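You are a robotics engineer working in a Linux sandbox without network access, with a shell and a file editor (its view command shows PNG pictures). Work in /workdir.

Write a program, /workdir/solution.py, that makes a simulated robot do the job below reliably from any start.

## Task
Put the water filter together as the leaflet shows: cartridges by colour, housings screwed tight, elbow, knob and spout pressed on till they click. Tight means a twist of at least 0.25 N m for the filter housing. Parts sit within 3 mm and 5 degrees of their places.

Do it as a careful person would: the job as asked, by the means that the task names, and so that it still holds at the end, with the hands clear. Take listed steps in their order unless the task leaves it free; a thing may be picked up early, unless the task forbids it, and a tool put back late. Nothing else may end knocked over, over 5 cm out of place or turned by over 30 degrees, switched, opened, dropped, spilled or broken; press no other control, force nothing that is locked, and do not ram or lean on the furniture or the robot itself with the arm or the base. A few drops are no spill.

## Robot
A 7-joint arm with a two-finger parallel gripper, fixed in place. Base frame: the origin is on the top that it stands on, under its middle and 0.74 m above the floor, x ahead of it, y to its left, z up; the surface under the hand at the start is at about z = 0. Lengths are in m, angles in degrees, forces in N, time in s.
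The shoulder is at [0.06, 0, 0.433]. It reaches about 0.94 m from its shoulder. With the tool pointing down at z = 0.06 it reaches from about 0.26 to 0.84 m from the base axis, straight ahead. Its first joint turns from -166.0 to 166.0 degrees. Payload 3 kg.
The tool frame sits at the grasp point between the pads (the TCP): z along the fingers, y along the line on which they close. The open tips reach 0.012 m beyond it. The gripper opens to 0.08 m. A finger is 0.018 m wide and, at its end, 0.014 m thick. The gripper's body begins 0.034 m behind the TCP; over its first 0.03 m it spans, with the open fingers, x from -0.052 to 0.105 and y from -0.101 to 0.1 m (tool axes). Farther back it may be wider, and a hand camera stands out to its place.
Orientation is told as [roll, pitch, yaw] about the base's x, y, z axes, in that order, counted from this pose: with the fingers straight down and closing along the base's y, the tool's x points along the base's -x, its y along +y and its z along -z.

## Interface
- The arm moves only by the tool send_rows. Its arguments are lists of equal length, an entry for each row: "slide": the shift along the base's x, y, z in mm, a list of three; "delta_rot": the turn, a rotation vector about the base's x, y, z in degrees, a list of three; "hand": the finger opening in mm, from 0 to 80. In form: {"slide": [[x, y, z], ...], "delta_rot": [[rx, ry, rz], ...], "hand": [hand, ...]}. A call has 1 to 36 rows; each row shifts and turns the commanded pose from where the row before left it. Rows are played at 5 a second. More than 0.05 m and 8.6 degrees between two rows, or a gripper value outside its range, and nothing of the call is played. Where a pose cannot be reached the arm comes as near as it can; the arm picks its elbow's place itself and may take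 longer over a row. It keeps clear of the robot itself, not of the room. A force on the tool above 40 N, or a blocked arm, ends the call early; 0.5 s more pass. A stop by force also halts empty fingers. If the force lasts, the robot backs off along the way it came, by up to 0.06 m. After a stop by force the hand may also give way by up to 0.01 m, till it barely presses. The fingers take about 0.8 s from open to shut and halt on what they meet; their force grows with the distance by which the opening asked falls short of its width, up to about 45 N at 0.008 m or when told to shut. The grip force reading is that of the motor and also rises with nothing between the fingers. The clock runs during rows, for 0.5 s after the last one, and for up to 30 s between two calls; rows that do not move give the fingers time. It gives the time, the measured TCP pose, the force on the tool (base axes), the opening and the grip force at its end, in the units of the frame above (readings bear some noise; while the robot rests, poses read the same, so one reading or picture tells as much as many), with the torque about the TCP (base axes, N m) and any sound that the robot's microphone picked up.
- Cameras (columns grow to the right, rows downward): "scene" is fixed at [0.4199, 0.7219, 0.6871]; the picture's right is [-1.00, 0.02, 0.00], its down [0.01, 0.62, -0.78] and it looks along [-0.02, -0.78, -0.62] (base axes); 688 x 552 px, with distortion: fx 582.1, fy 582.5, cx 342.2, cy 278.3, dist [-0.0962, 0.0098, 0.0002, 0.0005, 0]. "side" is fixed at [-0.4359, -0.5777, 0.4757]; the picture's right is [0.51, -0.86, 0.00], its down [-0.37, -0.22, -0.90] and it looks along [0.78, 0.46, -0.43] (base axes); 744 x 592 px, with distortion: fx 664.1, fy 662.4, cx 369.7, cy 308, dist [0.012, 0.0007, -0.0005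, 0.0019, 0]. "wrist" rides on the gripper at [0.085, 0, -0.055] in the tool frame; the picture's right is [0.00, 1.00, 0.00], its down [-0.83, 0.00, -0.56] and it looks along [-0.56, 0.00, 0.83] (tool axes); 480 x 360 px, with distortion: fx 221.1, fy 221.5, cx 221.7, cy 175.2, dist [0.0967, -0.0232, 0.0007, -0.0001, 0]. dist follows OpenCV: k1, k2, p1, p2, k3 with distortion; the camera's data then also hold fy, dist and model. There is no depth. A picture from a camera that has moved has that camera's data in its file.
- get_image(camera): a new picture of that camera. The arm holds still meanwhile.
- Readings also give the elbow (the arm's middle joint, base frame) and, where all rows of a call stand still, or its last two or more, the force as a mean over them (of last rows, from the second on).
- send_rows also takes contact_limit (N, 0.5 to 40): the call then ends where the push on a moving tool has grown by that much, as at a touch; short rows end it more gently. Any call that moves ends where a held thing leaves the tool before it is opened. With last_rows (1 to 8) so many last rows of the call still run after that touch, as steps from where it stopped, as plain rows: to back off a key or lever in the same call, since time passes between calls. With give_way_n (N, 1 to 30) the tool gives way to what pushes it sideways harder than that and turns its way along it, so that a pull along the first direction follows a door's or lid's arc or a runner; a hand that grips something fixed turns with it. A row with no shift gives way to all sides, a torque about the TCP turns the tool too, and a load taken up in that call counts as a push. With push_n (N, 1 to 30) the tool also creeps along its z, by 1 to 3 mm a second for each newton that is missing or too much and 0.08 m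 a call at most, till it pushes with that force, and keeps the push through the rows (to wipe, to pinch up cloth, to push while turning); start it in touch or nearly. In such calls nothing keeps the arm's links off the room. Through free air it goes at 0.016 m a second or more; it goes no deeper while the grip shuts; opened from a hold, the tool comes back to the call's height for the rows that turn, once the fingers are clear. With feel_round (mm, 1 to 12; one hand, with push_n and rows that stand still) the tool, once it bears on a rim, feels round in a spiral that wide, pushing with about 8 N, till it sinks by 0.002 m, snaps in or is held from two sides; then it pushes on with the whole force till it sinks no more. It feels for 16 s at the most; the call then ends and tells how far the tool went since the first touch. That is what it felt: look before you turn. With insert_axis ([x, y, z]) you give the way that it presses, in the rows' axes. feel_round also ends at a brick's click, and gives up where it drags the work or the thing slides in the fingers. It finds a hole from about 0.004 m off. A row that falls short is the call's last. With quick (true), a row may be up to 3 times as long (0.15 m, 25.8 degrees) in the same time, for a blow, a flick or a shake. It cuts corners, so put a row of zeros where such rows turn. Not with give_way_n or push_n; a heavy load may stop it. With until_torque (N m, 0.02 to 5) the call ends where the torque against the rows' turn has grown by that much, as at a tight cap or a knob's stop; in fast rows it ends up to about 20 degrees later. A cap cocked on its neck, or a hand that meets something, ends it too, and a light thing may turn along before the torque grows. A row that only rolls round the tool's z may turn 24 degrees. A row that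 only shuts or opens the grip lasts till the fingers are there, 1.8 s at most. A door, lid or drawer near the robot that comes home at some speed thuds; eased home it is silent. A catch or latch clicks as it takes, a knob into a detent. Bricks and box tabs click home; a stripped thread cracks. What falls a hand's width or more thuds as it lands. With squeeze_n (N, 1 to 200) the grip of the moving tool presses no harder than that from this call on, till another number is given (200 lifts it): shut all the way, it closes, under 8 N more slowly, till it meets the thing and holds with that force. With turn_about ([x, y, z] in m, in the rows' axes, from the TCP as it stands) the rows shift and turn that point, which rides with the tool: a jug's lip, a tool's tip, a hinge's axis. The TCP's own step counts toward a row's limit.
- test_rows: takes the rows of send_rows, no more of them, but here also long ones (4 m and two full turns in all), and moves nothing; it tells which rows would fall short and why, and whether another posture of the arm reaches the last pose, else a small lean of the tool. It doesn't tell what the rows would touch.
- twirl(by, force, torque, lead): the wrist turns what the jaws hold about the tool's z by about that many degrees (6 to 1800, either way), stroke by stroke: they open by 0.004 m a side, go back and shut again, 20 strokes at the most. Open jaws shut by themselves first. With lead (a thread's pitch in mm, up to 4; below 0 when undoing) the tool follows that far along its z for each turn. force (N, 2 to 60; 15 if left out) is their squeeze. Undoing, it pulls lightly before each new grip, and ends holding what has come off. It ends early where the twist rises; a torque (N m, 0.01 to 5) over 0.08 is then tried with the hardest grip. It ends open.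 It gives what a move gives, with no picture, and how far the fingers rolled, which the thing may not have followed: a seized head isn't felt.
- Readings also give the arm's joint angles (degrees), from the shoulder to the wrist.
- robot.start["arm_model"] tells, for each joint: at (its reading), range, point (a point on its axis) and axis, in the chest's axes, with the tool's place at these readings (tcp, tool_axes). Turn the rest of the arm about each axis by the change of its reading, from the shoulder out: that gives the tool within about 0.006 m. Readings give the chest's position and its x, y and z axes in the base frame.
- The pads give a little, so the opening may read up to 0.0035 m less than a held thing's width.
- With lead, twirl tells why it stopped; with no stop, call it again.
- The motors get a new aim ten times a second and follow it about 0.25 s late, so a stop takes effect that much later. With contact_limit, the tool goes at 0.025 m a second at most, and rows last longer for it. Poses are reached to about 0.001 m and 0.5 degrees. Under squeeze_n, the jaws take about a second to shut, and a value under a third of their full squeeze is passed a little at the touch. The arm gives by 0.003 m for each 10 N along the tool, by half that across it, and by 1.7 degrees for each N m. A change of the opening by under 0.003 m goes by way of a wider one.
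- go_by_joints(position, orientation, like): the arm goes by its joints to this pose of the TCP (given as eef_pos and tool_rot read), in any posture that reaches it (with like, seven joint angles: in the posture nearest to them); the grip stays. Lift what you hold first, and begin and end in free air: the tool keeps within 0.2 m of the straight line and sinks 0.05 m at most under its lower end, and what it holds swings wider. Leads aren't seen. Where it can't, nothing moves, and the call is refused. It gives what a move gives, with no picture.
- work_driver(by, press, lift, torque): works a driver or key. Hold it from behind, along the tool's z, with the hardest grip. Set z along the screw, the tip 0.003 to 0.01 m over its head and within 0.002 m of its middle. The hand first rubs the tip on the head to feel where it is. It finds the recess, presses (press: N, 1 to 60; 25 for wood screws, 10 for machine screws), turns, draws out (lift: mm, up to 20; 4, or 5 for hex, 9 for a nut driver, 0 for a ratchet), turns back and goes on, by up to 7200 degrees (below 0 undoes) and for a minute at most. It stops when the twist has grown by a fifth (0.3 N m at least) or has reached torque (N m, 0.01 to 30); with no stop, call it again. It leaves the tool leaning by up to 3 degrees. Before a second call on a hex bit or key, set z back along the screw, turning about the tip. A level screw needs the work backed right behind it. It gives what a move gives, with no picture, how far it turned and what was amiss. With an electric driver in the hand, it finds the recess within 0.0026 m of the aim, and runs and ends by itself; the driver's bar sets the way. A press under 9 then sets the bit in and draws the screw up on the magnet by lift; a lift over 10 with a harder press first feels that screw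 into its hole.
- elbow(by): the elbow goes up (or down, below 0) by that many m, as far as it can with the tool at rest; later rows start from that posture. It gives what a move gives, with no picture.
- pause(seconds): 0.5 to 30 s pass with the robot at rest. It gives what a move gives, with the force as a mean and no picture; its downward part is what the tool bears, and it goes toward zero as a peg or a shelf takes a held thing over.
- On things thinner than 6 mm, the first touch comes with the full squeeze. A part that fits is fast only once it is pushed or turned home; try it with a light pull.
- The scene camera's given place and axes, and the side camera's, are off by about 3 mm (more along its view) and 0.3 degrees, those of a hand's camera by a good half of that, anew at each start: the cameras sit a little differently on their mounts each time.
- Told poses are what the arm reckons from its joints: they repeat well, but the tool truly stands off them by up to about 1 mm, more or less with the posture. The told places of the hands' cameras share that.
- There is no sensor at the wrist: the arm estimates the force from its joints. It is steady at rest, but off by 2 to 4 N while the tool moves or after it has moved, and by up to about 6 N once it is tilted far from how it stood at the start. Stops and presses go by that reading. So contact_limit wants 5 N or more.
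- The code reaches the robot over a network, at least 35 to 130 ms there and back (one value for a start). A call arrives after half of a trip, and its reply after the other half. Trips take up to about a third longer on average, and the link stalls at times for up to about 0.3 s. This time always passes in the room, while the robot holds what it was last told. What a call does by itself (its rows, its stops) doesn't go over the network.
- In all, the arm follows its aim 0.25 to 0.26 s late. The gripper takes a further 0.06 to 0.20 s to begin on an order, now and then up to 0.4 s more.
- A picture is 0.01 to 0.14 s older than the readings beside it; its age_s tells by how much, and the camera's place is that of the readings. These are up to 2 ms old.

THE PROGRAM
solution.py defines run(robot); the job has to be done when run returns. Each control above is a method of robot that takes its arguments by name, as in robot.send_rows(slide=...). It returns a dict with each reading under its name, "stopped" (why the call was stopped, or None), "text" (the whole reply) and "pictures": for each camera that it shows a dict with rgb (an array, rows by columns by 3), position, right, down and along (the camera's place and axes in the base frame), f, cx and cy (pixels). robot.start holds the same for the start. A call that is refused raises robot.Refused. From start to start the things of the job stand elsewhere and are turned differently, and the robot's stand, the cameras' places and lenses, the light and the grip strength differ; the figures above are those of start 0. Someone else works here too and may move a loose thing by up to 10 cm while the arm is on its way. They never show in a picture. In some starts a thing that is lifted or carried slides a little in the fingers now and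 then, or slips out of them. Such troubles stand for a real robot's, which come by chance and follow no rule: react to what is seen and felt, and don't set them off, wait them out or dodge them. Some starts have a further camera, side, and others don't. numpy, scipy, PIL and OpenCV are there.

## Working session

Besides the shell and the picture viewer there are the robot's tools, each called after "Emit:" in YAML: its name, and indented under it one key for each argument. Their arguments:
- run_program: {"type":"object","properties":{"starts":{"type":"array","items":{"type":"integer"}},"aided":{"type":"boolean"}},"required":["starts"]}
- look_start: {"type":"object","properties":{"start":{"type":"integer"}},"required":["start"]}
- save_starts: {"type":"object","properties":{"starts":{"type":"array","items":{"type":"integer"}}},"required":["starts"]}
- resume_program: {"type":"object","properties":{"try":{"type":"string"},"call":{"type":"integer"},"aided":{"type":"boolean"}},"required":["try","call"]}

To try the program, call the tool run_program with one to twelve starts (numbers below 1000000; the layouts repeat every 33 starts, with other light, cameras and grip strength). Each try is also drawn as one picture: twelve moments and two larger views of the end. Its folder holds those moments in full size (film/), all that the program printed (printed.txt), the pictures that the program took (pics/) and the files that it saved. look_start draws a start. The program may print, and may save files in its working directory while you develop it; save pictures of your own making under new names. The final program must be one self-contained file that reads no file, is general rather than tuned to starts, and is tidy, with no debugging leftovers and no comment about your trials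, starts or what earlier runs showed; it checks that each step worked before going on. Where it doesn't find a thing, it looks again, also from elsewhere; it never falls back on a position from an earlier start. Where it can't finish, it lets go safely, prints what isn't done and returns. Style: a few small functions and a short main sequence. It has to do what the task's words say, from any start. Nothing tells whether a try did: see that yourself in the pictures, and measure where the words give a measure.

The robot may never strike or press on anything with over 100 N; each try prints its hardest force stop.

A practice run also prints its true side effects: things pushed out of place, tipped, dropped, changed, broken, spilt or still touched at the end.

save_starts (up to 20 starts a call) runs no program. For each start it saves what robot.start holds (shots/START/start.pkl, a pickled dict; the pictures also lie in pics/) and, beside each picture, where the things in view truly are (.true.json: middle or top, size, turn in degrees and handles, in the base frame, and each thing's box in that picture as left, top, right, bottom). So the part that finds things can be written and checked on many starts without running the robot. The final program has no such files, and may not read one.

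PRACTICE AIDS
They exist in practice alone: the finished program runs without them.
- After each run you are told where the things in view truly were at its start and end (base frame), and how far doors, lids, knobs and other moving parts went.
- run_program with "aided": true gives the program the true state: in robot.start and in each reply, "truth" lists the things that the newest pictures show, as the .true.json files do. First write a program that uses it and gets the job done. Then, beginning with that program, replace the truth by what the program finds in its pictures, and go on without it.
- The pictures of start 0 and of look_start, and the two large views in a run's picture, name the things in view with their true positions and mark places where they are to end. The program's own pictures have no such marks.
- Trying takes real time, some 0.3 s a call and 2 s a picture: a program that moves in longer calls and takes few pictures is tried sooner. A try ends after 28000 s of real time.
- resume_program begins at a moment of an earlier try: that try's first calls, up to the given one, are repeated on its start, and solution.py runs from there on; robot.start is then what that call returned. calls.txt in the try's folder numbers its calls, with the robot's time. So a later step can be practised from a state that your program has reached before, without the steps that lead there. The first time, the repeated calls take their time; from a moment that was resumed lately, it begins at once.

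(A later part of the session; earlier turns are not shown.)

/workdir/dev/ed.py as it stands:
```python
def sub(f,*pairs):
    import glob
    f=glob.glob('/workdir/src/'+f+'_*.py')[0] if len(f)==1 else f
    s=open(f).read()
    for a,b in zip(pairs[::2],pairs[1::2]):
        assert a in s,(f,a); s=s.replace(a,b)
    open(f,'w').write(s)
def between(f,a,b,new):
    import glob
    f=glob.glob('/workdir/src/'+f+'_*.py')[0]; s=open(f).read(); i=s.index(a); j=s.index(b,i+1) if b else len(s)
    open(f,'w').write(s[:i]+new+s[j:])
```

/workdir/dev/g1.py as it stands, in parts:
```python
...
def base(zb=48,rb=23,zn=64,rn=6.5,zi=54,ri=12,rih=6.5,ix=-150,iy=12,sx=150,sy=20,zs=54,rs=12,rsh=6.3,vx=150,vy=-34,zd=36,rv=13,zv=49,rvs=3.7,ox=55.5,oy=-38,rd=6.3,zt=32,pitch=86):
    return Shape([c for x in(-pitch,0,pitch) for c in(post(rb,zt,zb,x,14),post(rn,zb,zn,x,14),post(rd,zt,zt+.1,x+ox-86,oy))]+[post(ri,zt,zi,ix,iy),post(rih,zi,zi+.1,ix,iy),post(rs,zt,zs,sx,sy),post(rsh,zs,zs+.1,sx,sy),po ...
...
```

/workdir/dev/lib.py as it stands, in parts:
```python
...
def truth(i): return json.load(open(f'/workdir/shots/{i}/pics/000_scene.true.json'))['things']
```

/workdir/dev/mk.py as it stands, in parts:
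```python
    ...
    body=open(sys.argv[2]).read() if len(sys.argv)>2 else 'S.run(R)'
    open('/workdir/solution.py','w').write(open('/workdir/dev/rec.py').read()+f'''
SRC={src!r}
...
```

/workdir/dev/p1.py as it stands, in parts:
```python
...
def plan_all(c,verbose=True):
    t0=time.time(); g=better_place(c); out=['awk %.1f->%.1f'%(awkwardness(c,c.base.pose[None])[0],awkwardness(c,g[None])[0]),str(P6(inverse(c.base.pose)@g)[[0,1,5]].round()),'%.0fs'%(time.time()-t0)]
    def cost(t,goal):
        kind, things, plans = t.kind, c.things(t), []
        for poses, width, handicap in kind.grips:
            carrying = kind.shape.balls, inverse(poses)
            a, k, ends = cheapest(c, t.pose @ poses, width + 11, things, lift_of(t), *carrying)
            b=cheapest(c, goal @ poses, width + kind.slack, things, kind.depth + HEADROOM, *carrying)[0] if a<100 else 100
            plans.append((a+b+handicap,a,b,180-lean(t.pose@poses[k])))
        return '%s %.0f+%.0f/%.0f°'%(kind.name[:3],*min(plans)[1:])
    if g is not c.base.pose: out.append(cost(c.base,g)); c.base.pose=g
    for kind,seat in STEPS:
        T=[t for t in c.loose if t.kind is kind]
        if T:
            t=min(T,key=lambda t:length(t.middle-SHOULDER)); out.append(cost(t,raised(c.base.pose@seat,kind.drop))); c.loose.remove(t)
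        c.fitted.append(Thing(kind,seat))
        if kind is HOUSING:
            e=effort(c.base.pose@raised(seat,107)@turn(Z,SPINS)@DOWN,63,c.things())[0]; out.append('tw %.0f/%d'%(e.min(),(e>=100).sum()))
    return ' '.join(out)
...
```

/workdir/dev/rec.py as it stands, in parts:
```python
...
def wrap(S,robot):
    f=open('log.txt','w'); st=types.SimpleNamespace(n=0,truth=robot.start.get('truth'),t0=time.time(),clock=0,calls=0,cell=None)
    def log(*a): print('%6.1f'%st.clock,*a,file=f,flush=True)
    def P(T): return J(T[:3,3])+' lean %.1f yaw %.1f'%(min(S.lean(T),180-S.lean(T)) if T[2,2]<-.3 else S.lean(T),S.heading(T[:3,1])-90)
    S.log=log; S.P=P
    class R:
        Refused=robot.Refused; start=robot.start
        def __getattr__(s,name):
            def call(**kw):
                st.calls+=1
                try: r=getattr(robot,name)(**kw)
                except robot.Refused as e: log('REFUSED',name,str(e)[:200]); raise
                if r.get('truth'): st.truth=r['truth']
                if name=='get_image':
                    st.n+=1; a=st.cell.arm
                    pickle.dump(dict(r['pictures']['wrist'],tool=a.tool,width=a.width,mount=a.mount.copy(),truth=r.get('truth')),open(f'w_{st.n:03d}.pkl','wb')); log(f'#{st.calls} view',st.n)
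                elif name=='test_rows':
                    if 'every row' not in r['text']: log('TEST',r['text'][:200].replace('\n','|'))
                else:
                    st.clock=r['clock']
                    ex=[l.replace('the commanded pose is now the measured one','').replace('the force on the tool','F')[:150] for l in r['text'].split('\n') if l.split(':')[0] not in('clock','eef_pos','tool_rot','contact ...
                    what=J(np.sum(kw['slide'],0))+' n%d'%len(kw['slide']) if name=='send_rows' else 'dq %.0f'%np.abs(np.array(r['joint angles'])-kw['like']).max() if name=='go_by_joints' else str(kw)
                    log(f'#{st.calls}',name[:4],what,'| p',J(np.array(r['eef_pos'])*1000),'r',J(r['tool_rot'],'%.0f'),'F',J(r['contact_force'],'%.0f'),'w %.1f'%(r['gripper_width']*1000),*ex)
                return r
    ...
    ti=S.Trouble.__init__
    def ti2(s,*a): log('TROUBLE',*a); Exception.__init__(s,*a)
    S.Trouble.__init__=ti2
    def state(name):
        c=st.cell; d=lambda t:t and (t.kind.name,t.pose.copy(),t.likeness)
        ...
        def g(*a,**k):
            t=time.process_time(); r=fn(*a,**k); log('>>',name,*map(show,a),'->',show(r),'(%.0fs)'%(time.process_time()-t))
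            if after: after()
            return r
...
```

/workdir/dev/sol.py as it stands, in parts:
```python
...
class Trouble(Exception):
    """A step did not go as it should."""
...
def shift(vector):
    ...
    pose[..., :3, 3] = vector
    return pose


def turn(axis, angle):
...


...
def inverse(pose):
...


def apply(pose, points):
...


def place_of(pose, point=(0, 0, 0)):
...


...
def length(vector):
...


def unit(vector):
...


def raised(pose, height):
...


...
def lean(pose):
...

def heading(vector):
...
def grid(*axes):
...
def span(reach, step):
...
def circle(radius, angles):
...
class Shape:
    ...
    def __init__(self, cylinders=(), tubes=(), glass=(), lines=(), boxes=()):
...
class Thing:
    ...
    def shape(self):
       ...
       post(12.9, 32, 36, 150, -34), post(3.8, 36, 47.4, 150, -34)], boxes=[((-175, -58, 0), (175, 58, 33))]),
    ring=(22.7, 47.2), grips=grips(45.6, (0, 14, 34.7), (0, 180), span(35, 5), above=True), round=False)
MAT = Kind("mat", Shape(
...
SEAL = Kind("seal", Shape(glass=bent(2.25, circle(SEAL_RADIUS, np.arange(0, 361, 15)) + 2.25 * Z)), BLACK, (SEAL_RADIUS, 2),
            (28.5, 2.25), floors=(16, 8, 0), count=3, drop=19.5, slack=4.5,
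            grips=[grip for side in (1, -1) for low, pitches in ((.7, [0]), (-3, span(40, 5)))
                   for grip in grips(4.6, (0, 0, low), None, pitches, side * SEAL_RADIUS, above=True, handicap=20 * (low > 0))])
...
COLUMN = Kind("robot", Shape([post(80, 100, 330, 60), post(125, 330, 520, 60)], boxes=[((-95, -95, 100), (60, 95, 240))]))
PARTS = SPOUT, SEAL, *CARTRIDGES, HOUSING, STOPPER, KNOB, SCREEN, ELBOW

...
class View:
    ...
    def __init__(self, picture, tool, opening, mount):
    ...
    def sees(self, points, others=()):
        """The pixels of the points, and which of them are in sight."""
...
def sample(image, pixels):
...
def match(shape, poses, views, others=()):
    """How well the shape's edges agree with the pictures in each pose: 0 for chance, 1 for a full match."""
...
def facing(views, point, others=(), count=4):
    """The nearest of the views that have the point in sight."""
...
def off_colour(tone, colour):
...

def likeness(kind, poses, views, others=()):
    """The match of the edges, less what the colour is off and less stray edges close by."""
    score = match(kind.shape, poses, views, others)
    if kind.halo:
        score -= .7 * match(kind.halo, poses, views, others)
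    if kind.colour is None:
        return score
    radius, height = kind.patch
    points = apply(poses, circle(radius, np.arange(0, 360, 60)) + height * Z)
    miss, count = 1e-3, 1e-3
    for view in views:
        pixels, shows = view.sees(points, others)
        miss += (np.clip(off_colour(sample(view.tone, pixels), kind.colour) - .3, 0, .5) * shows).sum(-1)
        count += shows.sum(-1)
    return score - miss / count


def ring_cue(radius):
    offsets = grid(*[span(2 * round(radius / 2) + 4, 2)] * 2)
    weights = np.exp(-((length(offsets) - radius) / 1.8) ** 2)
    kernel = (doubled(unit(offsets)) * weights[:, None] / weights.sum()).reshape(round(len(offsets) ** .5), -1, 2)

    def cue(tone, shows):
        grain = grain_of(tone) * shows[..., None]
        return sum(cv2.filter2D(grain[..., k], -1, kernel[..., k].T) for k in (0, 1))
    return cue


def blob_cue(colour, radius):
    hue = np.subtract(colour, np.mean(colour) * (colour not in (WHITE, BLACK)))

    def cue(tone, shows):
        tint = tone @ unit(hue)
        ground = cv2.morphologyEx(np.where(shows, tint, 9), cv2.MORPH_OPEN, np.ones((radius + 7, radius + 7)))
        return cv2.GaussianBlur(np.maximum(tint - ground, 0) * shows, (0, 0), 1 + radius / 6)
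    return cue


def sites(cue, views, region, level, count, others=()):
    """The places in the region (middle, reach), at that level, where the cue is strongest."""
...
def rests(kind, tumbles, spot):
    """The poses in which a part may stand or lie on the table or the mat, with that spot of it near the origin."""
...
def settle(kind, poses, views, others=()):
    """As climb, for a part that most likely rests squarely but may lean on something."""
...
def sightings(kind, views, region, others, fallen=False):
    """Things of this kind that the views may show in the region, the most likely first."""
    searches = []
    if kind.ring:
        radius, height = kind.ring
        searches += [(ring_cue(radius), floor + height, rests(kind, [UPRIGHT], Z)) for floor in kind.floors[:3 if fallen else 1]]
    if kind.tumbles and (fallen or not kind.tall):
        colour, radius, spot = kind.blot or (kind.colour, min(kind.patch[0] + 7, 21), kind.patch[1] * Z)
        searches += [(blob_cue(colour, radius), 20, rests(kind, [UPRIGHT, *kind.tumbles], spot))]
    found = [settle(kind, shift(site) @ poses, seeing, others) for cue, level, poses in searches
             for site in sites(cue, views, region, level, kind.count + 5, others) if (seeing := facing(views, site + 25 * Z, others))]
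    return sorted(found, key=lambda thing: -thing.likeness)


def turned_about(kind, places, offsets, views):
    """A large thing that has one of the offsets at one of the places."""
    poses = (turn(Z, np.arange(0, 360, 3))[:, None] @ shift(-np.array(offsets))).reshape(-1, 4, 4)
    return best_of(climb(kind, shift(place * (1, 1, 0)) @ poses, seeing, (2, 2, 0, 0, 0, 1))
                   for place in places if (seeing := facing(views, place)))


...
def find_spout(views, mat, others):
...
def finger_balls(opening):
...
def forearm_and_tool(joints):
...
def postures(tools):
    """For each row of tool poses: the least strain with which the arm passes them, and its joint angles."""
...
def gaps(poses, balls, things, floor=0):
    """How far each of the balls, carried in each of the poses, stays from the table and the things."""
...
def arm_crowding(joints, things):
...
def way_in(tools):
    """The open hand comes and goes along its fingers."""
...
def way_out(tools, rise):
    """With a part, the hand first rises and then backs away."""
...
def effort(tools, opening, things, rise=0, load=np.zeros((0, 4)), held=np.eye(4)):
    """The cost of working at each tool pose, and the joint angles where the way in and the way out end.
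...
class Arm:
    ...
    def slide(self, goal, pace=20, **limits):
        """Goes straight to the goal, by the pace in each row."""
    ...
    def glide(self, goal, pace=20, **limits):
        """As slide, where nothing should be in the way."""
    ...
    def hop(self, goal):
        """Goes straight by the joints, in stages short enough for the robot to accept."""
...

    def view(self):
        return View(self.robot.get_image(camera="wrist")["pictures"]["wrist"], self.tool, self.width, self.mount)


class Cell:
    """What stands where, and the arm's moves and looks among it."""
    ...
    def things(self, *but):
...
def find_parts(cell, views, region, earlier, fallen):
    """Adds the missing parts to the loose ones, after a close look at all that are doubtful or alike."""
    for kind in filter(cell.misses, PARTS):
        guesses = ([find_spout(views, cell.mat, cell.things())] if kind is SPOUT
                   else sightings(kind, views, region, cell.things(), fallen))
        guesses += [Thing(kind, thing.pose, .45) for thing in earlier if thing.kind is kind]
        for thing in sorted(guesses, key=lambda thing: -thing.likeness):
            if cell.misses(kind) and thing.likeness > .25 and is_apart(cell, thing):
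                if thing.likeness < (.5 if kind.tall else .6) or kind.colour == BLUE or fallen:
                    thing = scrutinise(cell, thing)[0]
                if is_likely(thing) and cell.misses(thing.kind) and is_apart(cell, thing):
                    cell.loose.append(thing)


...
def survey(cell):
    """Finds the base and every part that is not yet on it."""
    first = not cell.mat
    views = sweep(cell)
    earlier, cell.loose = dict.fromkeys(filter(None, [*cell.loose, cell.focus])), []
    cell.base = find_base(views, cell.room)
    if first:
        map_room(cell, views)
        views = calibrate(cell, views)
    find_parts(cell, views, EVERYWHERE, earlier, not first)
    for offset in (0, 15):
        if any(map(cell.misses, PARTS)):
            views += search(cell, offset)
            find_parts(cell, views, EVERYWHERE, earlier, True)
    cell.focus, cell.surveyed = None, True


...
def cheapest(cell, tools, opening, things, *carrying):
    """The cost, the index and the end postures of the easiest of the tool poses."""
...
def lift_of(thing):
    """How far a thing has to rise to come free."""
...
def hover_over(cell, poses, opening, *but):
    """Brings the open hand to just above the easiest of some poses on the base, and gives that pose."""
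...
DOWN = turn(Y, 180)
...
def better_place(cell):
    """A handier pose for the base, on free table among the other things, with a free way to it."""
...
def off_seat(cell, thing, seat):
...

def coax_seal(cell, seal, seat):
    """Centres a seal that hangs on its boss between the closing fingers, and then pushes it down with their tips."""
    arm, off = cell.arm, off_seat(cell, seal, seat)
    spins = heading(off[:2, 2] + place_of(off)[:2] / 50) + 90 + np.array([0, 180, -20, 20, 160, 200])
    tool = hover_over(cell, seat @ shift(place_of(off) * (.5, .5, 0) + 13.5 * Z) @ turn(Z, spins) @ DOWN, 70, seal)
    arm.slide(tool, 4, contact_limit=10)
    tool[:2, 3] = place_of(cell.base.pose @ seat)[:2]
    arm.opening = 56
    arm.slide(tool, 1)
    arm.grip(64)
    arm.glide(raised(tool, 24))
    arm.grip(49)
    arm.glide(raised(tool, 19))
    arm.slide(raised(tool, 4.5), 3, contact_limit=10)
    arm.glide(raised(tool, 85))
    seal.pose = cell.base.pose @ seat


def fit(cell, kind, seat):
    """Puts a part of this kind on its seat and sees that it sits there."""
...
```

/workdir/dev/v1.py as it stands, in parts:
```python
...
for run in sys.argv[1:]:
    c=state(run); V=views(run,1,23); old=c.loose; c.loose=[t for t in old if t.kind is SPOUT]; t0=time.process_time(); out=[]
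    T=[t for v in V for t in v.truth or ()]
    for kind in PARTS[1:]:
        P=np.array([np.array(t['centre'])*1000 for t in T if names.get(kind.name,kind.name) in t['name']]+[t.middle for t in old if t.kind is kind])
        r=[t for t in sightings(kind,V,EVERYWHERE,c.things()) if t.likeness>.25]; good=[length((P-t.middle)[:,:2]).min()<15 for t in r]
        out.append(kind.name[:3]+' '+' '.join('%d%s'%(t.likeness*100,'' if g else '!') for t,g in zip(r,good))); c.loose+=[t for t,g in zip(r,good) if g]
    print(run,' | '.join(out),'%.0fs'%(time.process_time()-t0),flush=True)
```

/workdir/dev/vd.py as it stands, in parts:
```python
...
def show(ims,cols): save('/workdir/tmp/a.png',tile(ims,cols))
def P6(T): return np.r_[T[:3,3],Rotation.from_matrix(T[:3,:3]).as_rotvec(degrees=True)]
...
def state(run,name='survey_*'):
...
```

View /workdir/tmp/a.png

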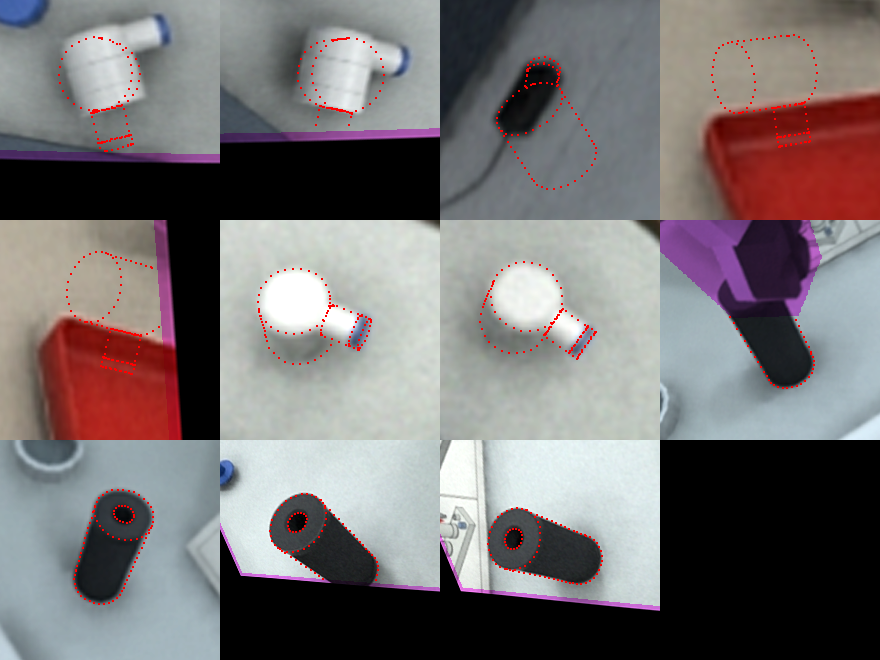

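```bash
cd /workdir/dev; cat > lay.py <<'EOF'
from vd import *
def pose_of(t,zoff=None):
    return shift(np.array(t['centre'])*1000*(1,1,0))@turn(Z,t['yaw'])
def layout(i):
    T=truth(i); g=lambda n:[t for t in T if n in t['name']]
    seals=np.array([t['centre'] for t in g('seal')])*1000; sp=g('spout')
    yaw=g('seal')[0]['yaw']
    if len(seals)<3: return None
    mid=seals.mean(0)*(1,1,0)
    mats=[shift(mid)@turn(Z,yaw+a) for a in (0,180,90,-90)]
    P=np.array((sp or g('screen'))[0]['centre'])*1000
    mat=min(mats,key=lambda m:length((place_of(m,(91,105,0))-P)[:2])+10*np.abs(apply(inverse(m),seals)[:,0]).max())
    return mat,T
if __name__=='__main__':
    D={}
    for i in range(33):
        r=layout(i)
        if not r: print(i,'no'); continue
        mat,T=r
        for t in T: D.setdefault(t['name'].split()[-1],[]).append(np.r_[apply(inverse(mat),[np.array(t['centre'])*1000])[0,:2],(t['yaw']-heading(mat[:3,0])+180)%360-180])
        D.setdefault('robot',[]).append(np.r_[place_of(inverse(mat))[:2],-heading(mat[:3,0])])
    for k,v in D.items(): print(k,len(v),np.min(v,0).round(),np.max(v,0).round())
    for run in ['017_start1']+['018_start%d'%s for s in (0,3,9,14,20,26)]:
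        c=state(run); print(run,[P6(inverse(c.mat.pose)@t.pose)[[0,1,5]].round() for t in c.room[2:]+[c.base]])
EOF
python3 lay.py
```

```text
base 33 [-323.  -85. -177.] [-228.  130.  169.]
seal 99 [ -1. -90.   0.] [ 1. 90.  0.]
cartridge 99 [-631. -290. -175.] [-312.  297.  179.]
stopper 99 [-327. -221. -179.] [286. 349. 177.]
screen 33 [-242. -272. -179.] [246. 297. 173.]
housing 99 [-696. -256. -177.] [-461.  308.  178.]
elbow 33 [  80. -269. -172.] [253.  42. 168.]
spout 33 [ 90. 104. -91.] [ 91. 106. -90.]
robot 33 [-161. -340.   47.] [ 182. -236.  140.]
017_start1 [array([-242.,  226.,   89.]), array([ -2., 459.,   0.]), array([-292.,  127., -175.])]
018_start0 [array([-232.,  161.,   91.]), array([ -0., 405.,  -0.]), array([-282.,  -82.,  112.])]
018_start3 [array([-191.,  195.,   84.]), array([  3., 409.,  -0.]), array([-243.,  -24.,    1.])]
018_start9 [array([-180.,  207.,   87.]), array([  3., 400.,  -0.]), array([-249.,  -40.,    3.])]
018_start14 [array([-258.,  207.,   81.]), array([  4., 409.,  -0.]), array([-227.,  -33., -105.])]
018_start20 [array([-232.,  286.,   84.]), array([  1., 469.,  -0.]), array([-282.,    5., -168.])]
018_start26 [array([-237.,  193.,   89.]), array([ -1., 415.,  -0.]), array([-245.,   23.,    7.])]
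```

```bash
cd /workdir/dev; cat > /tmp/e.py <<'EOF'
from ed import *
between('d','    found = [settle(kind, shift(site)','def turned_about','''    leads = []
    for cue, level, poses in searches:
        for site in sites(cue, views, region, level, 16, others):
            if seeing := facing(views, site + 25 * Z, others):
                scores = likeness(kind, shift(site) @ poses, seeing[:3])
                leads.append((scores.max(), shift(site) @ poses[np.argsort(-scores)[:60]], seeing))
    leads = sorted(leads, key=lambda lead: -lead[0])[:kind.count + 3]
    return [settle(kind, poses, seeing, others) for _, poses, seeing in leads]


''')
sub('d','"""Things of this kind that the views may show in the region, the most likely first."""','"""Things of this kind that the views may show in the region."""')
sub('b','PARTS = SPOUT, SEAL, *CARTRIDGES, HOUSING','PARTS = SPOUT, SEAL, *CARTRIDGES[::-1], HOUSING')
sub('h','''        guesses = ([find_spout(views, cell.mat, cell.things())] if kind is SPOUT
                   else sightings(kind, views, region, cell.things(), fallen))
''','''        home = (cell.base.middle, 560) if kind.tall else (cell.mat.middle, 440)
        guesses = ([find_spout(views, cell.mat, cell.things())] if kind is SPOUT
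                   else sightings(kind, views, region or home, cell.things(), fallen))
''','find_parts(cell, views, EVERYWHERE, earlier, not first)','find_parts(cell, views, None, earlier, not first)')
sub('/workdir/dev/v1.py','sightings(kind,V,EVERYWHERE,c.things()) if','sightings(kind,V,(c.base.middle,560) if kind.tall else (c.mat.middle,440),c.things()) if',"'' if g else '!')","('' if g else '!')+'L'*int(lean(t.pose)>40))")
EOF
PYTHONPATH=. python3 /tmp/e.py;  python3 v1.py 016_start29 017_start1 018_start{0,3} & sleep 1; python3 v1.py 018_start{9,14,20,26}; wait
```

```text
016_start29 sea 67 67 61 | ora 67 45! 36! | bla 82 40! | whi 67 46! | hou 51 52 58 35! | sto 68 64 64 52! | kno 75 | scr 66 34!L 29!L | elb 66 15s
018_start9 sea 67 64 64 29! 25! | ora 77 38! 38! | bla 80 28! | whi 61 | hou 64 61 62 38! 27! | sto 57 54 62 51!L | kno 78 | scr 65 33!L | elb 50L 32! 25! 16s
017_start1 sea 66 68 64 | ora 74 44! 37! | bla 85 25! | whi 62 | hou 60 59 55 47! | sto 62 63L 61L 48! | kno 69 | scr 58 32!L 30!L | elb 34 34 14s
018_start14 sea 69 67 63 | ora 75 47! 34! | bla 76 43! | whi 69 27! | hou 57 53 61 33! | sto 56 60 42!L 54 | kno 69 | scr 60 25!L | elb 27! 37L 30!L 16s
018_start0 sea 71 71 70 40! | ora 80 44! 42! | bla 88 34! | whi 66 | hou 61 63 62 25! | sto 62 65 60 53! | kno 73 | scr 70 36!L 32!L | elb 42 31!L 42 17s
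018_start20 sea 68 68 66 | ora 78 44! 34! | bla 87 | whi 57 | hou 66 63 59 38! | sto 58 64 65 37!L | kno 68 | scr 55 36!L | elb 45 45 17s
018_start3 sea 66 67 54 | ora 80 34! | bla 87 | whi 58 | hou 62 61 60 38! | sto 62 65 62 54! | kno 79 | scr 44 41!L | elb 42 40 27! 16s
018_start26 sea 69 67 70 | ora 78 43! 37! | bla 84 36! | whi 65 | hou 52 52 48 29! | sto 64 62 64 46! | kno 73 | scr 63 38!L 33!L 32!L | elb 40 40 16s
```

```bash
cd /workdir/dev; cat > /tmp/e.py <<'EOF'
from ed import *
between('d','def likeness','def ring_cue','''def hue_of(colour):
    return unit(np.subtract(colour, np.mean(colour) * (colour not in (WHITE, BLACK))))


def mean_seen(measure, points, views, others):
    """For each row of points, the mean of a measure of their tone in the views that show them."""
    total, count = 0, 1e-3
    for view in views:
        pixels, shows = view.sees(points, others)
        total += (measure(sample(view.tone, pixels)) * shows).sum(-1)
        count += shows.sum(-1)
    return total / count


def likeness(kind, poses, views, others=()):
    """The match of the edges, less what the colour is off and less stray edges close by."""
    score = match(kind.shape, poses, views, others)
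    if kind.halo:
        score -= .7 * match(kind.halo, poses, views, others)
    if kind.colour:
        points = apply(poses, circle(kind.patch[0], range(0, 360, 60)) + kind.patch[1] * Z)
        score -= mean_seen(lambda tone: np.clip(off_colour(tone, kind.colour) - .3, 0, .5), points, views, others)
    if kind.blot:
        colour, _, spot = kind.blot
        score += mean_seen(lambda tone: np.clip(tone @ hue_of(colour), 0, .25) - .1, apply(poses, [spot]), views, others)
    return score


''')
sub('d','''    hue = np.subtract(colour, np.mean(colour) * (colour not in (WHITE, BLACK)))

''','','tint = tone @ unit(hue)','tint = tone @ hue_of(colour)')
EOF
PYTHONPATH=. python3 /tmp/e.py; sed -i 's/for kind in PARTS\[1:\]:/for kind in [KINDS[k] for k in os.environ["K"].split(",")] if "K" in os.environ else PARTS[1:]:/; s/c.loose=\[t for t in old if t.kind is SPOUT\]/c.loose=[t for t in old if (t.kind.name not in os.environ["K"] if "K" in os.environ else t.kind is SPOUT)]/' v1.py;  K=elbow python3 v1.py 016_start29 017_start1 018_start{0,3,9,14,20,26}
cat >> lay.py <<'EOF'
def cell_of(i):
    mat,T=layout(i); c=Cell.__new__(Cell); c.balked=[]; c.fitted=[]; c.held=c.focus=None; c.loose=[]
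    c.mat=Thing(MAT,mat); c.arm=type('A',(),dict(width=80))()
    for t in T:
        n=t['name']; p=np.array(t['centre'])*1000; foot=t['foot_top_z'][0]*1000
        if 'base' in n: c.base=Thing(BASE,pose_of(t)); continue
        kind=[k for k in PARTS if k.name.split()[0] in n and ('seal' in n)==(k is SEAL) and ('stopper' in n)==(k is STOPPER)][0]
        if kind is SPOUT: pose=mat@shift(SPOUT_HOLDER)@turn(Z,180)
        elif t['tilt']>60:
            R=rests(kind,kind.tumbles[:1],kind.shape.middle); R=R[(np.abs(place_of(R,kind.shape.middle)[:,:2])<.1).all(1)&(R[:,2,3]<R[:,2,3].min()+1)]
            pose=shift(p*(1,1,0))@turn(Z,t['yaw'])@R[0]
        else:
            pose=shift(p*(1,1,0)+Z*(16 if kind is SEAL else 8*(foot>4)))@turn(Z,t['yaw']+90)@shift(-9*X*(kind is ELBOW))
        c.loose.append(Thing(kind,pose))
    pts=np.vstack([apply(inverse(mat),apply(c.base.pose,grid((-175,0,175),(-58,58),[0])))]+[apply(inverse(mat),[t.middle])+(0,25,0) for t in c.loose])
    y=max(190,pts[np.abs(pts[:,0]+230)<230,1].max()+15)
    c.room=[Thing(STAND,np.eye(4)),Thing(COLUMN,np.eye(4)),Thing(LEAFLET,mat@shift((-230,y,0))@turn(Z,88)),Thing(WALL,mat@shift((0,max(405,y+190),0)))]
    return c
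EOF
cat > t.py <<'EOF'
from lay import *
for i in range(33):
    c=cell_of(i); g=better_place(c); p=c.base.pose
    far=lambda p:length(apply(p, [(x, 14, 0) for x in (-150, *BOSSES, 150)])[..., :2] - SHOULDER[:2]).round()
    cs=[cheapest(c,p@poses,w+11,c.things(c.base),12)[0] for poses,w,h in BASE.grips]
    print(i,far(p),far(g),P6(inverse(p)@g)[[0,1,5]].round(),'grip %.0f'%min(cs))
EOF
python3 t.py
```

```text
016_start29 elb 67 28! 5s
017_start1 elb 47 47 4s
018_start0 elb 41 41 27!L 5s
018_start3 elb 46 50 26! 5s
018_start9 elb 57L 26! 5s
018_start14 elb 42L 31! 27! 31!L 4s
018_start20 elb 59 59 5s
018_start26 elb 52 52 5s
0 [176. 223. 297. 376. 436.] [314. 307. 318. 350. 385.] [  0.  30. -45.] grip 0
1 [367. 363. 376. 408. 440.] [367. 363. 376. 408. 440.] [0. 0. 0.] grip 100
2 [383. 339. 292. 266. 264.] [377. 344. 314. 306. 316.] [-15.  15.  15.] grip 1
3 [437. 381. 311. 251. 218.] [484. 428. 356. 292. 252.] [-45.  15.   0.] grip 1
4 [567. 528. 485. 454. 441.] [596. 537. 458. 382. 329.] [15. 30. 38.] grip 0
5 [529. 469. 391. 317. 266.] [556. 499. 426. 358. 314.] [-30.  15.   7.] grip 0
6 [520. 480. 435. 404. 391.] [589. 533. 460. 394. 350.] [ 15. -30.  30.] grip 0
7 [403. 353. 295. 254. 239.] [494. 438. 368. 306. 268.] [-45.  60. -15.] grip 1
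8 [393. 348. 298. 267. 260.] [412. 372. 332. 311. 310.] [-15.  30.   7.] grip 1
9 [347. 294. 233. 191. 182.] [381. 345. 310. 298. 304.] [-45.  60.  22.] grip 100
10 [389. 344. 294. 264. 258.] [373. 341. 312. 306. 317.] [-30.  -0.  22.] grip 1
11 [408. 358. 300. 257. 241.] [485. 438. 383. 342. 322.] [-75.  45.   7.] grip 1
12 [390. 346. 300. 273. 270.] [408. 371. 334. 317. 319.] [-15.  30.   7.] grip 4
13 [537. 485. 421. 366. 334.] [573. 509. 424. 339. 276.] [ 45. -30.  45.] grip 0
14 [418. 379. 339. 318. 317.] [344. 325. 319. 335. 361.] [ 15.  15. -22.] grip 0
15 [390. 343. 291. 258. 250.] [366. 338. 317. 319. 335.] [ 30. -45. -15.] grip 1
16 [282. 309. 360. 423. 475.] [434. 409. 389. 387. 398.] [-15.  45. -45.] grip 0
17 [453. 408. 357. 322. 309.] [453. 408. 357. 322. 309.] [0. 0. 0.] grip 0
18 [461. 408. 342. 287. 258.] [487. 441. 386. 344. 324.] [-15.  45.   7.] grip 0
19 [386. 340. 289. 258. 252.] [390. 356. 324. 314. 321.] [-15.  30.  15.] grip 1
20 [200. 190. 208. 256. 303.] [311. 323. 356. 406. 450.] [  90. -120.    0.] grip 100
21 [362. 310. 248. 205. 193.] [362. 322. 282. 264. 269.] [-30.  15.  22.] grip 4
22 [245. 237. 254. 295. 337.] [306. 297. 306. 338. 373.] [-15. -60.   0.] grip 1
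23 [360. 307. 242. 196. 181.] [369. 333. 301. 291. 300.] [-15.  60.  22.] grip 1
24 [313. 357. 424. 496. 553.] [313. 357. 424. 496. 553.] [0. 0. 0.] grip 0
25 [608. 548. 470. 394. 340.] [608. 548. 470. 394. 340.] [0. 0. 0.] grip 0
26 [609. 557. 492. 433. 397.] [609. 557. 492. 433. 397.] [0. 0. 0.] grip 0
27 [323. 276. 227. 204. 209.] [318. 281. 249. 245. 260.] [15. 30.  7.] grip 3
28 [641. 580. 500. 421. 365.] [641. 580. 500. 421. 365.] [0. 0. 0.] grip 0
29 [602. 543. 466. 392. 341.] [602. 543. 466. 392. 341.] [0. 0. 0.] grip 0
30 [357. 316. 275. 258. 263.] [344. 321. 310. 322. 345.] [-15.  30.  22.] grip 1
31 [500. 440. 362. 288. 239.] [534. 480. 412. 352. 315.] [-45.  15.  15.] grip 0
32 [377. 342. 308. 297. 305.] [377. 342. 308. 297. 305.] [0. 0. 0.] grip 1
```

```bash
cd /workdir/dev; cat > /tmp/e.py <<'EOF'
from ed import *
sub('b','''    ring=(22.7, 47.2), grips=grips(45.6, (0, 14, 34.7), (0, 180), span(35, 5), above=True), round=False)''',
'''    ring=(22.7, 47.2), round=False,
    grips=[grip for spin in range(0, 360, 15)
           for grip in grips(45.6, (0, 14, 34.7), spin, span(40, 10), above=True, handicap=15 * abs(np.sin(np.radians(spin))))])''')
between('f','    def hop','    def view','''    def hop(self, goal, stage=50):
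        """Goes straight by the joints, in stages short enough for the robot to accept."""
        count = int(np.ceil((np.abs(goal - self.joints) * (1, 1, 1, 1, 1, 1, .3)).max() / stage - .02))
        for joints in np.linspace(self.joints, goal, count + 1)[1:]:
            tool = forearm_and_tool(joints)[1]
            angles = Rotation.from_matrix(tool[:3, :3] * (-1, 1, -1)).as_euler("xyz", degrees=True)
            try:
                self.call("go_by_joints", position=(place_of(tool) / 1000).tolist(), orientation=angles.tolist(), like=joints.tolist())
            except Trouble:
                if stage < 15:
                    raise
                self.hop(joints, stage / 2)
            if self.stopped:
                raise Trouble(f"the arm was stopped: {self.stopped}")

''')
between('j','def coax_seal','def fit','''def coax_seal(cell, seal, seat):
    """Centres a seal that hangs on its boss between the closing fingers, and then pushes it down with their tips."""
    arm, off = cell.arm, off_seat(cell, seal, seat)
    spins = heading(off[:2, 2] + place_of(off)[:2] / 50) + 90 + np.add.outer([0, 180], span(20, 20)).ravel()
    opening = min(62 + length(place_of(off)[:2]), 80)
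    tool = raised(hover_over(cell, seat @ shift(place_of(off) * (.5, .5, 0) + 19 * Z) @ turn(Z, spins) @ DOWN, opening, seal), -5.5)
    arm.slide(tool, 4, contact_limit=10)
    tool[:2, 3] = place_of(cell.base.pose @ seat)[:2]
    arm.opening = 56
    arm.slide(tool, .7)
    arm.grip(62)
    arm.glide(raised(tool, 23))
    arm.grip(49)
    arm.slide(tool, 3, contact_limit=10)
    arm.glide(raised(tool, 85))
    seal.pose = cell.base.pose @ seat


''')
sub('/workdir/dev/rec.py',"def ti2(s,*a): log('TROUBLE',*a); Exception.__init__(s,*a)","""def ti2(s,*a):
        log('TROUBLE',*a); Exception.__init__(s,*a); st.troubles+=1
        if st.troubles>st.most: raise RuntimeError('dev stop')""","calls=0,cell=None","calls=0,cell=None,troubles=0,most=4,limit=2700",
"                st.calls+=1\n","                st.calls+=1\n                if time.time()-st.t0>st.limit: raise RuntimeError('dev time')\n")
sub('/workdir/dev/p1.py',"        c.fitted.append(Thing(kind,seat))\n","""        if kind is SEAL: out.append('cx %d'%sum(effort(c.base.pose@seat@shift(19*Z)@turn(Z,a+np.add.outer([0,180],span(20,20)).ravel())@DOWN,64,c.things())[0].min()>=100 for a in range(0,180,15)))
        c.fitted.append(Thing(kind,seat))
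""")
EOF
PYTHONPATH=. python3 /tmp/e.py; cat > p2.py <<'EOF'
from lay import *
from p1 import plan_all
for i in map(int,sys.argv[1:]):
    s=plan_all(cell_of(i))
    items=re.findall(r'(\w{3}) (\d+)\+(\d+)/(\d+)°',s)
    print(i,s.split('s ')[0],[f'{n} {a}+{b}/{l}' for n,a,b,l in items if int(a)+int(b)>11 or n=='bas'],re.findall(r'tw (\d+/\d+)',s),re.findall(r'cx (\d+)',s),flush=True)
EOF
export OMP_NUM_THREADS=1; time (python3 p2.py $(seq 0 2 32) > /tmp/o1 & sleep 1; python3 p2.py $(seq 1 2 32) > /tmp/o2; wait); sort -n /tmp/o1 /tmp/o2 | tr -d "'"
```

```text
0 awk 52.0->1.2 [  0.  30. -45.] 1 [bas 1+1/10] [4/0, 3/0, 2/0] [0, 0, 0]
1 awk 1.2->1.2 [0. 0. 0.] 0 [sto 100+100/0, elb 0+100/10] [2/21, 2/14, 1/0] [2, 0, 0]
2 awk 11.1->0.6 [-15.  15.  15.] 1 [bas 1+1/20] [2/0, 3/0, 4/0] [0, 0, 0]
3 awk 24.8->8.7 [-45.  15.   0.] 3 [bas 1+1/20, sea 100+100/0, sto 100+100/0] [2/0, 2/0, 5/8] [0, 0, 0]
4 awk 119.1->0.7 [15. 30. 38.] 0 [bas 0+0/0] [1/0, 1/0, 2/0] [0, 0, 0]
5 awk 5.0->0.1 [-30.  15.   7.] 0 [bas 0+0/0, sto 100+100/0, elb 2+100/30] [1/0, 2/0, 2/0] [0, 0, 0]
6 awk 119.7->1.1 [ 15. -30.  30.] 0 [bas 0+0/0, elb 1+100/40] [1/0, 1/0, 2/0] [0, 0, 0]
7 awk 18.6->4.8 [-45.  60. -15.] 3 [bas 1+0/10] [1/0, 2/0, 4/0] [0, 0, 0]
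8 awk 11.1->0.5 [-15.  30.   7.] 0 [bas 1+1/20, scr 100+100/0] [2/0, 2/0, 4/0] [0, 0, 0]
9 awk 70.5->3.6 [-45.  60.  22.] 1 [bas 1+3/20, elb 100+100/25] [2/0, 4/0, 5/0] [1, 4, 0]
10 awk 12.2->1.5 [-30.  -0.  22.] 1 [bas 1+1/20, sto 100+100/0, sto 100+100/0] [2/0, 3/0, 4/0] [0, 0, 0]
11 awk 17.1->0.9 [-75.  45.   7.] 0 [bas 1+0/10, scr 100+100/0] [1/0, 2/0, 2/0] [0, 0, 0]
12 awk 8.3->0.1 [-15.  30.   7.] 0 [bas 1+1/20] [2/0, 2/0, 3/0] [0, 0, 0]
13 awk 184.0->3.8 [ 45. -30.  45.] 1 [bas 0+1/0, elb 1+100/40] [1/0, 2/0, 2/0] [0, 0, 0]
14 awk 139.3->1.8 [ 15.  15. -22.] 0 [bas 1+2/30, elb 100+100/25] [3/0, 3/0, 2/0] [0, 0, 0]
15 awk 129.0->1.2 [ 30. -45. -15.] 0 [bas 1+1/20] [2/0, 3/0, 3/0] [0, 0, 0]
16 awk 166.2->2.9 [-15.  45. -45.] 0 [bas 0+1/0, scr 100+100/4] [2/0, 2/0, 2/0] [1, 1, 0]
17 awk 0.4->0.4 [0. 0. 0.] 0 [sto 100+100/0] [1/0, 2/0, 3/0] [0, 0, 0]
18 awk 8.1->0.1 [-15.  45.   7.] 0 [bas 0+1/0] [1/0, 2/0, 2/0] [0, 0, 0]
19 awk 15.1->0.1 [-15.  30.  15.] 0 [bas 1+1/20] [2/0, 3/0, 3/0] [0, 0, 0]
20 awk 77.7->0.3 [  90. -120.    0.] 1 [bas 3+1/20, sto 100+100/0, elb 0+100/15] [3/0, 2/0, 2/0] [0, 0, 0]
21 awk 55.8->11.9 [-30.  15.  22.] 1 [bas 5+2/20, sto 100+100/0] [3/0, 6/16, 101/36] [0, 0, 0]
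22 awk 28.3->1.6 [-15. -60.   0.] 1 [bas 2+1/20, sto 100+100/0] [5/0, 4/0, 2/0] [0, 0, 0]
23 awk 66.4->3.1 [-15.  60.  22.] 1 [bas 3+2/30, sto 100+100/0, sto 100+100/0, scr 100+100/0] [2/0, 4/0, 5/0] [0, 0, 0]
24 awk 0.5->0.5 [0. 0. 0.] 0 [] [2/0, 1/0, 1/0] [0, 0, 0]
25 awk 0.1->0.1 [0. 0. 0.] 0 [sto 100+100/0] [1/0, 1/0, 2/0] [0, 0, 0]
26 awk 0.2->0.2 [0. 0. 0.] 0 [sto 100+100/0] [1/0, 1/0, 1/0] [0, 0, 0]
27 awk 58.3->25.3 [15. 30.  7.] 1 [bas 7+3/10, scr 100+100/0] [6/0, 101/36, 101/36] [2, 12, 12]
28 awk 0.0->0.0 [0. 0. 0.] 0 [elb 1+100/40] [1/0, 1/0, 2/0] [0, 0, 0]
29 awk 0.1->0.1 [0. 0. 0.] 0 [sto 100+100/0] [1/0, 1/0, 2/0] [0, 0, 0]
30 awk 14.7->0.2 [-15.  30.  22.] 2 [bas 3+2/30] [3/0, 4/0, 3/0] [0, 0, 0]
31 awk 12.4->0.1 [-45.  15.  15.] 0 [bas 0+0/10] [1/0, 1/0, 2/0] [0, 0, 0]
32 awk 3.7->3.7 [0. 0. 0.] 0 [elb 100+100/25, spo 0+100/5] [2/0, 4/0, 5/19] [0, 0, 1]
real	7m0.885s
user	13m6.391s
sys	0m23.676s
```

```bash
cd /workdir/dev; cat >> lay.py <<'EOF'
def why(c,tools,opening,things,rise=12,load=np.zeros((0,4)),held=np.eye(4)):
    come,leave=way_in(tools),way_out(tools,rise)
    f=gaps(come,finger_balls(opening),things).min((1,2)); h=gaps(np.concatenate([come,leave],1),HAND_BALLS,things).min((1,2))
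    l=gaps(leave[:,2:]@held[...,None,:,:],load,things).min((1,2),initial=99)
    s,j=postures(np.stack([come[:,-1],leave[:,-1],tools],1)); a=arm_crowding(np.nan_to_num(j),things).max(1)
    return np.c_[f>.3,h>3,l>2,s<100,a<100]
def topmap(c,extra=(),size=400,mid=(250,0),half=620):
    im=np.full((size,size,3),255,np.uint8); px=lambda p:np.stack([size/2-(p[...,1]-mid[1])/half*size/2,size/2-(p[...,0]-mid[0])/half*size/2],-1).astype(np.int32)
    for t in [*c.things(),*extra]:
        col=(255,0,0) if t in extra else (0,0,0) if t.kind not in PARTS else (0,0,255) if not t.kind.tall else (0,150,0)
        for lo,hi in t.shape.boxes:
            cv2.polylines(im,[px(apply(t.pose,[(lo[0],lo[1],0),(hi[0],lo[1],0),(hi[0],hi[1],0),(lo[0],hi[1],0)]))],True,col)
        for b in t.shape.balls:
            if t.kind is not COLUMN: cv2.circle(im,tuple(px(place_of(t.pose,b[:3])).tolist()),int(b[3]/half*size/2),col)
    cv2.circle(im,tuple(px(SHOULDER).tolist()),int(300/half*size/2),(200,200,200))
    return im
EOF
cat > t.py <<'EOF'
from lay import *
ims=[]
for i in (3,5,8,10,11,20,21,23,25,27,9,32):
    c=cell_of(i); g=better_place(c); old=Thing(BASE,c.base.pose); c.base.pose=g; bad=[]
    for t in c.loose:
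        if t.kind in (STOPPER,SCREEN,ELBOW,SEAL):
            G=t.kind.grips[::3]; poses=np.concatenate([g[0] for g in G]); 
            w=why(c,t.pose@poses,G[0][1]+11,[o for o in c.things(t) if not(o in c.loose and PARTS.index(o.kind)<PARTS.index(t.kind) and o.kind not in(SPOUT,HOUSING))],lift_of(t),t.shape.balls,inverse(poses))
            if w.all(1).sum()<3: print(i,t.kind.name,P6(t.pose).round(),apply(inverse(c.mat.pose),[t.middle]).round(),w.sum(0),len(w)); bad.append(Thing(t.kind,t.pose))
    im=topmap(c,[old,*bad]); cv2.putText(im,str(i),(5,20),0,.7,(0,0,0)); ims.append(im)
show(ims,4)
EOF
python3 t.py
```

```text
3 seal [175.  -2.  16.   0.   0.   0.] [[ -0. -90.  18.]] [126   0 128  51 421] 432
3 stopper [ 411.  119.    0.   -0.   -0. -179.] [[-121.  146.   12.]] [204   4 270 296 159] 360
5 stopper [423. 212.   0.   0.   0. 171.] [[-114.  158.   12.]] [171   3 258 300 144] 360
8 screen [473. -12.   0.   0.   0. -25.] [[-90. 158.  14.]] [164   1 270 302 170] 360
10 stopper [ 443.  -47.    0.   -0.   -0. -115.] [[-114.  205.   12.]] [166   3 257 296 166] 360
11 seal [175. -52.  16.   0.   0.   0.] [[ -0. -90.  18.]] [126   2 128  60 419] 432
11 screen [400.  72.   0.   0.   0.  27.] [[-124.  135.   14.]] [230   7 308 292 174] 360
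20 stopper [457.  79.   0.   0.   0.  66.] [[-208.  226.   12.]] [184   3 257 300 174] 360
23 stopper [ 348. -232.    0.    0.    0.  159.] [[-145.  145.   12.]] [ 96   0 265 295 181] 360
23 screen [ 415. -195.    0.    0.    0.  -69.] [[-220.  164.   14.]] [210   0 285 299 173] 360
25 stopper [457. 296.   0.   0.   0.  -9.] [[-148.  142.   12.]] [226   0 285 303 182] 360
9 elbow [ 180. -267.   16.   88.  -37.  -59.] [[ 200. -103.   12.]] [ 0  3 80 93 66] 116
32 elbow [ 277. -285.   16.   75.   52.   31.] [[188.  37.  12.]] [ 0  0 80 53 87] 116
```

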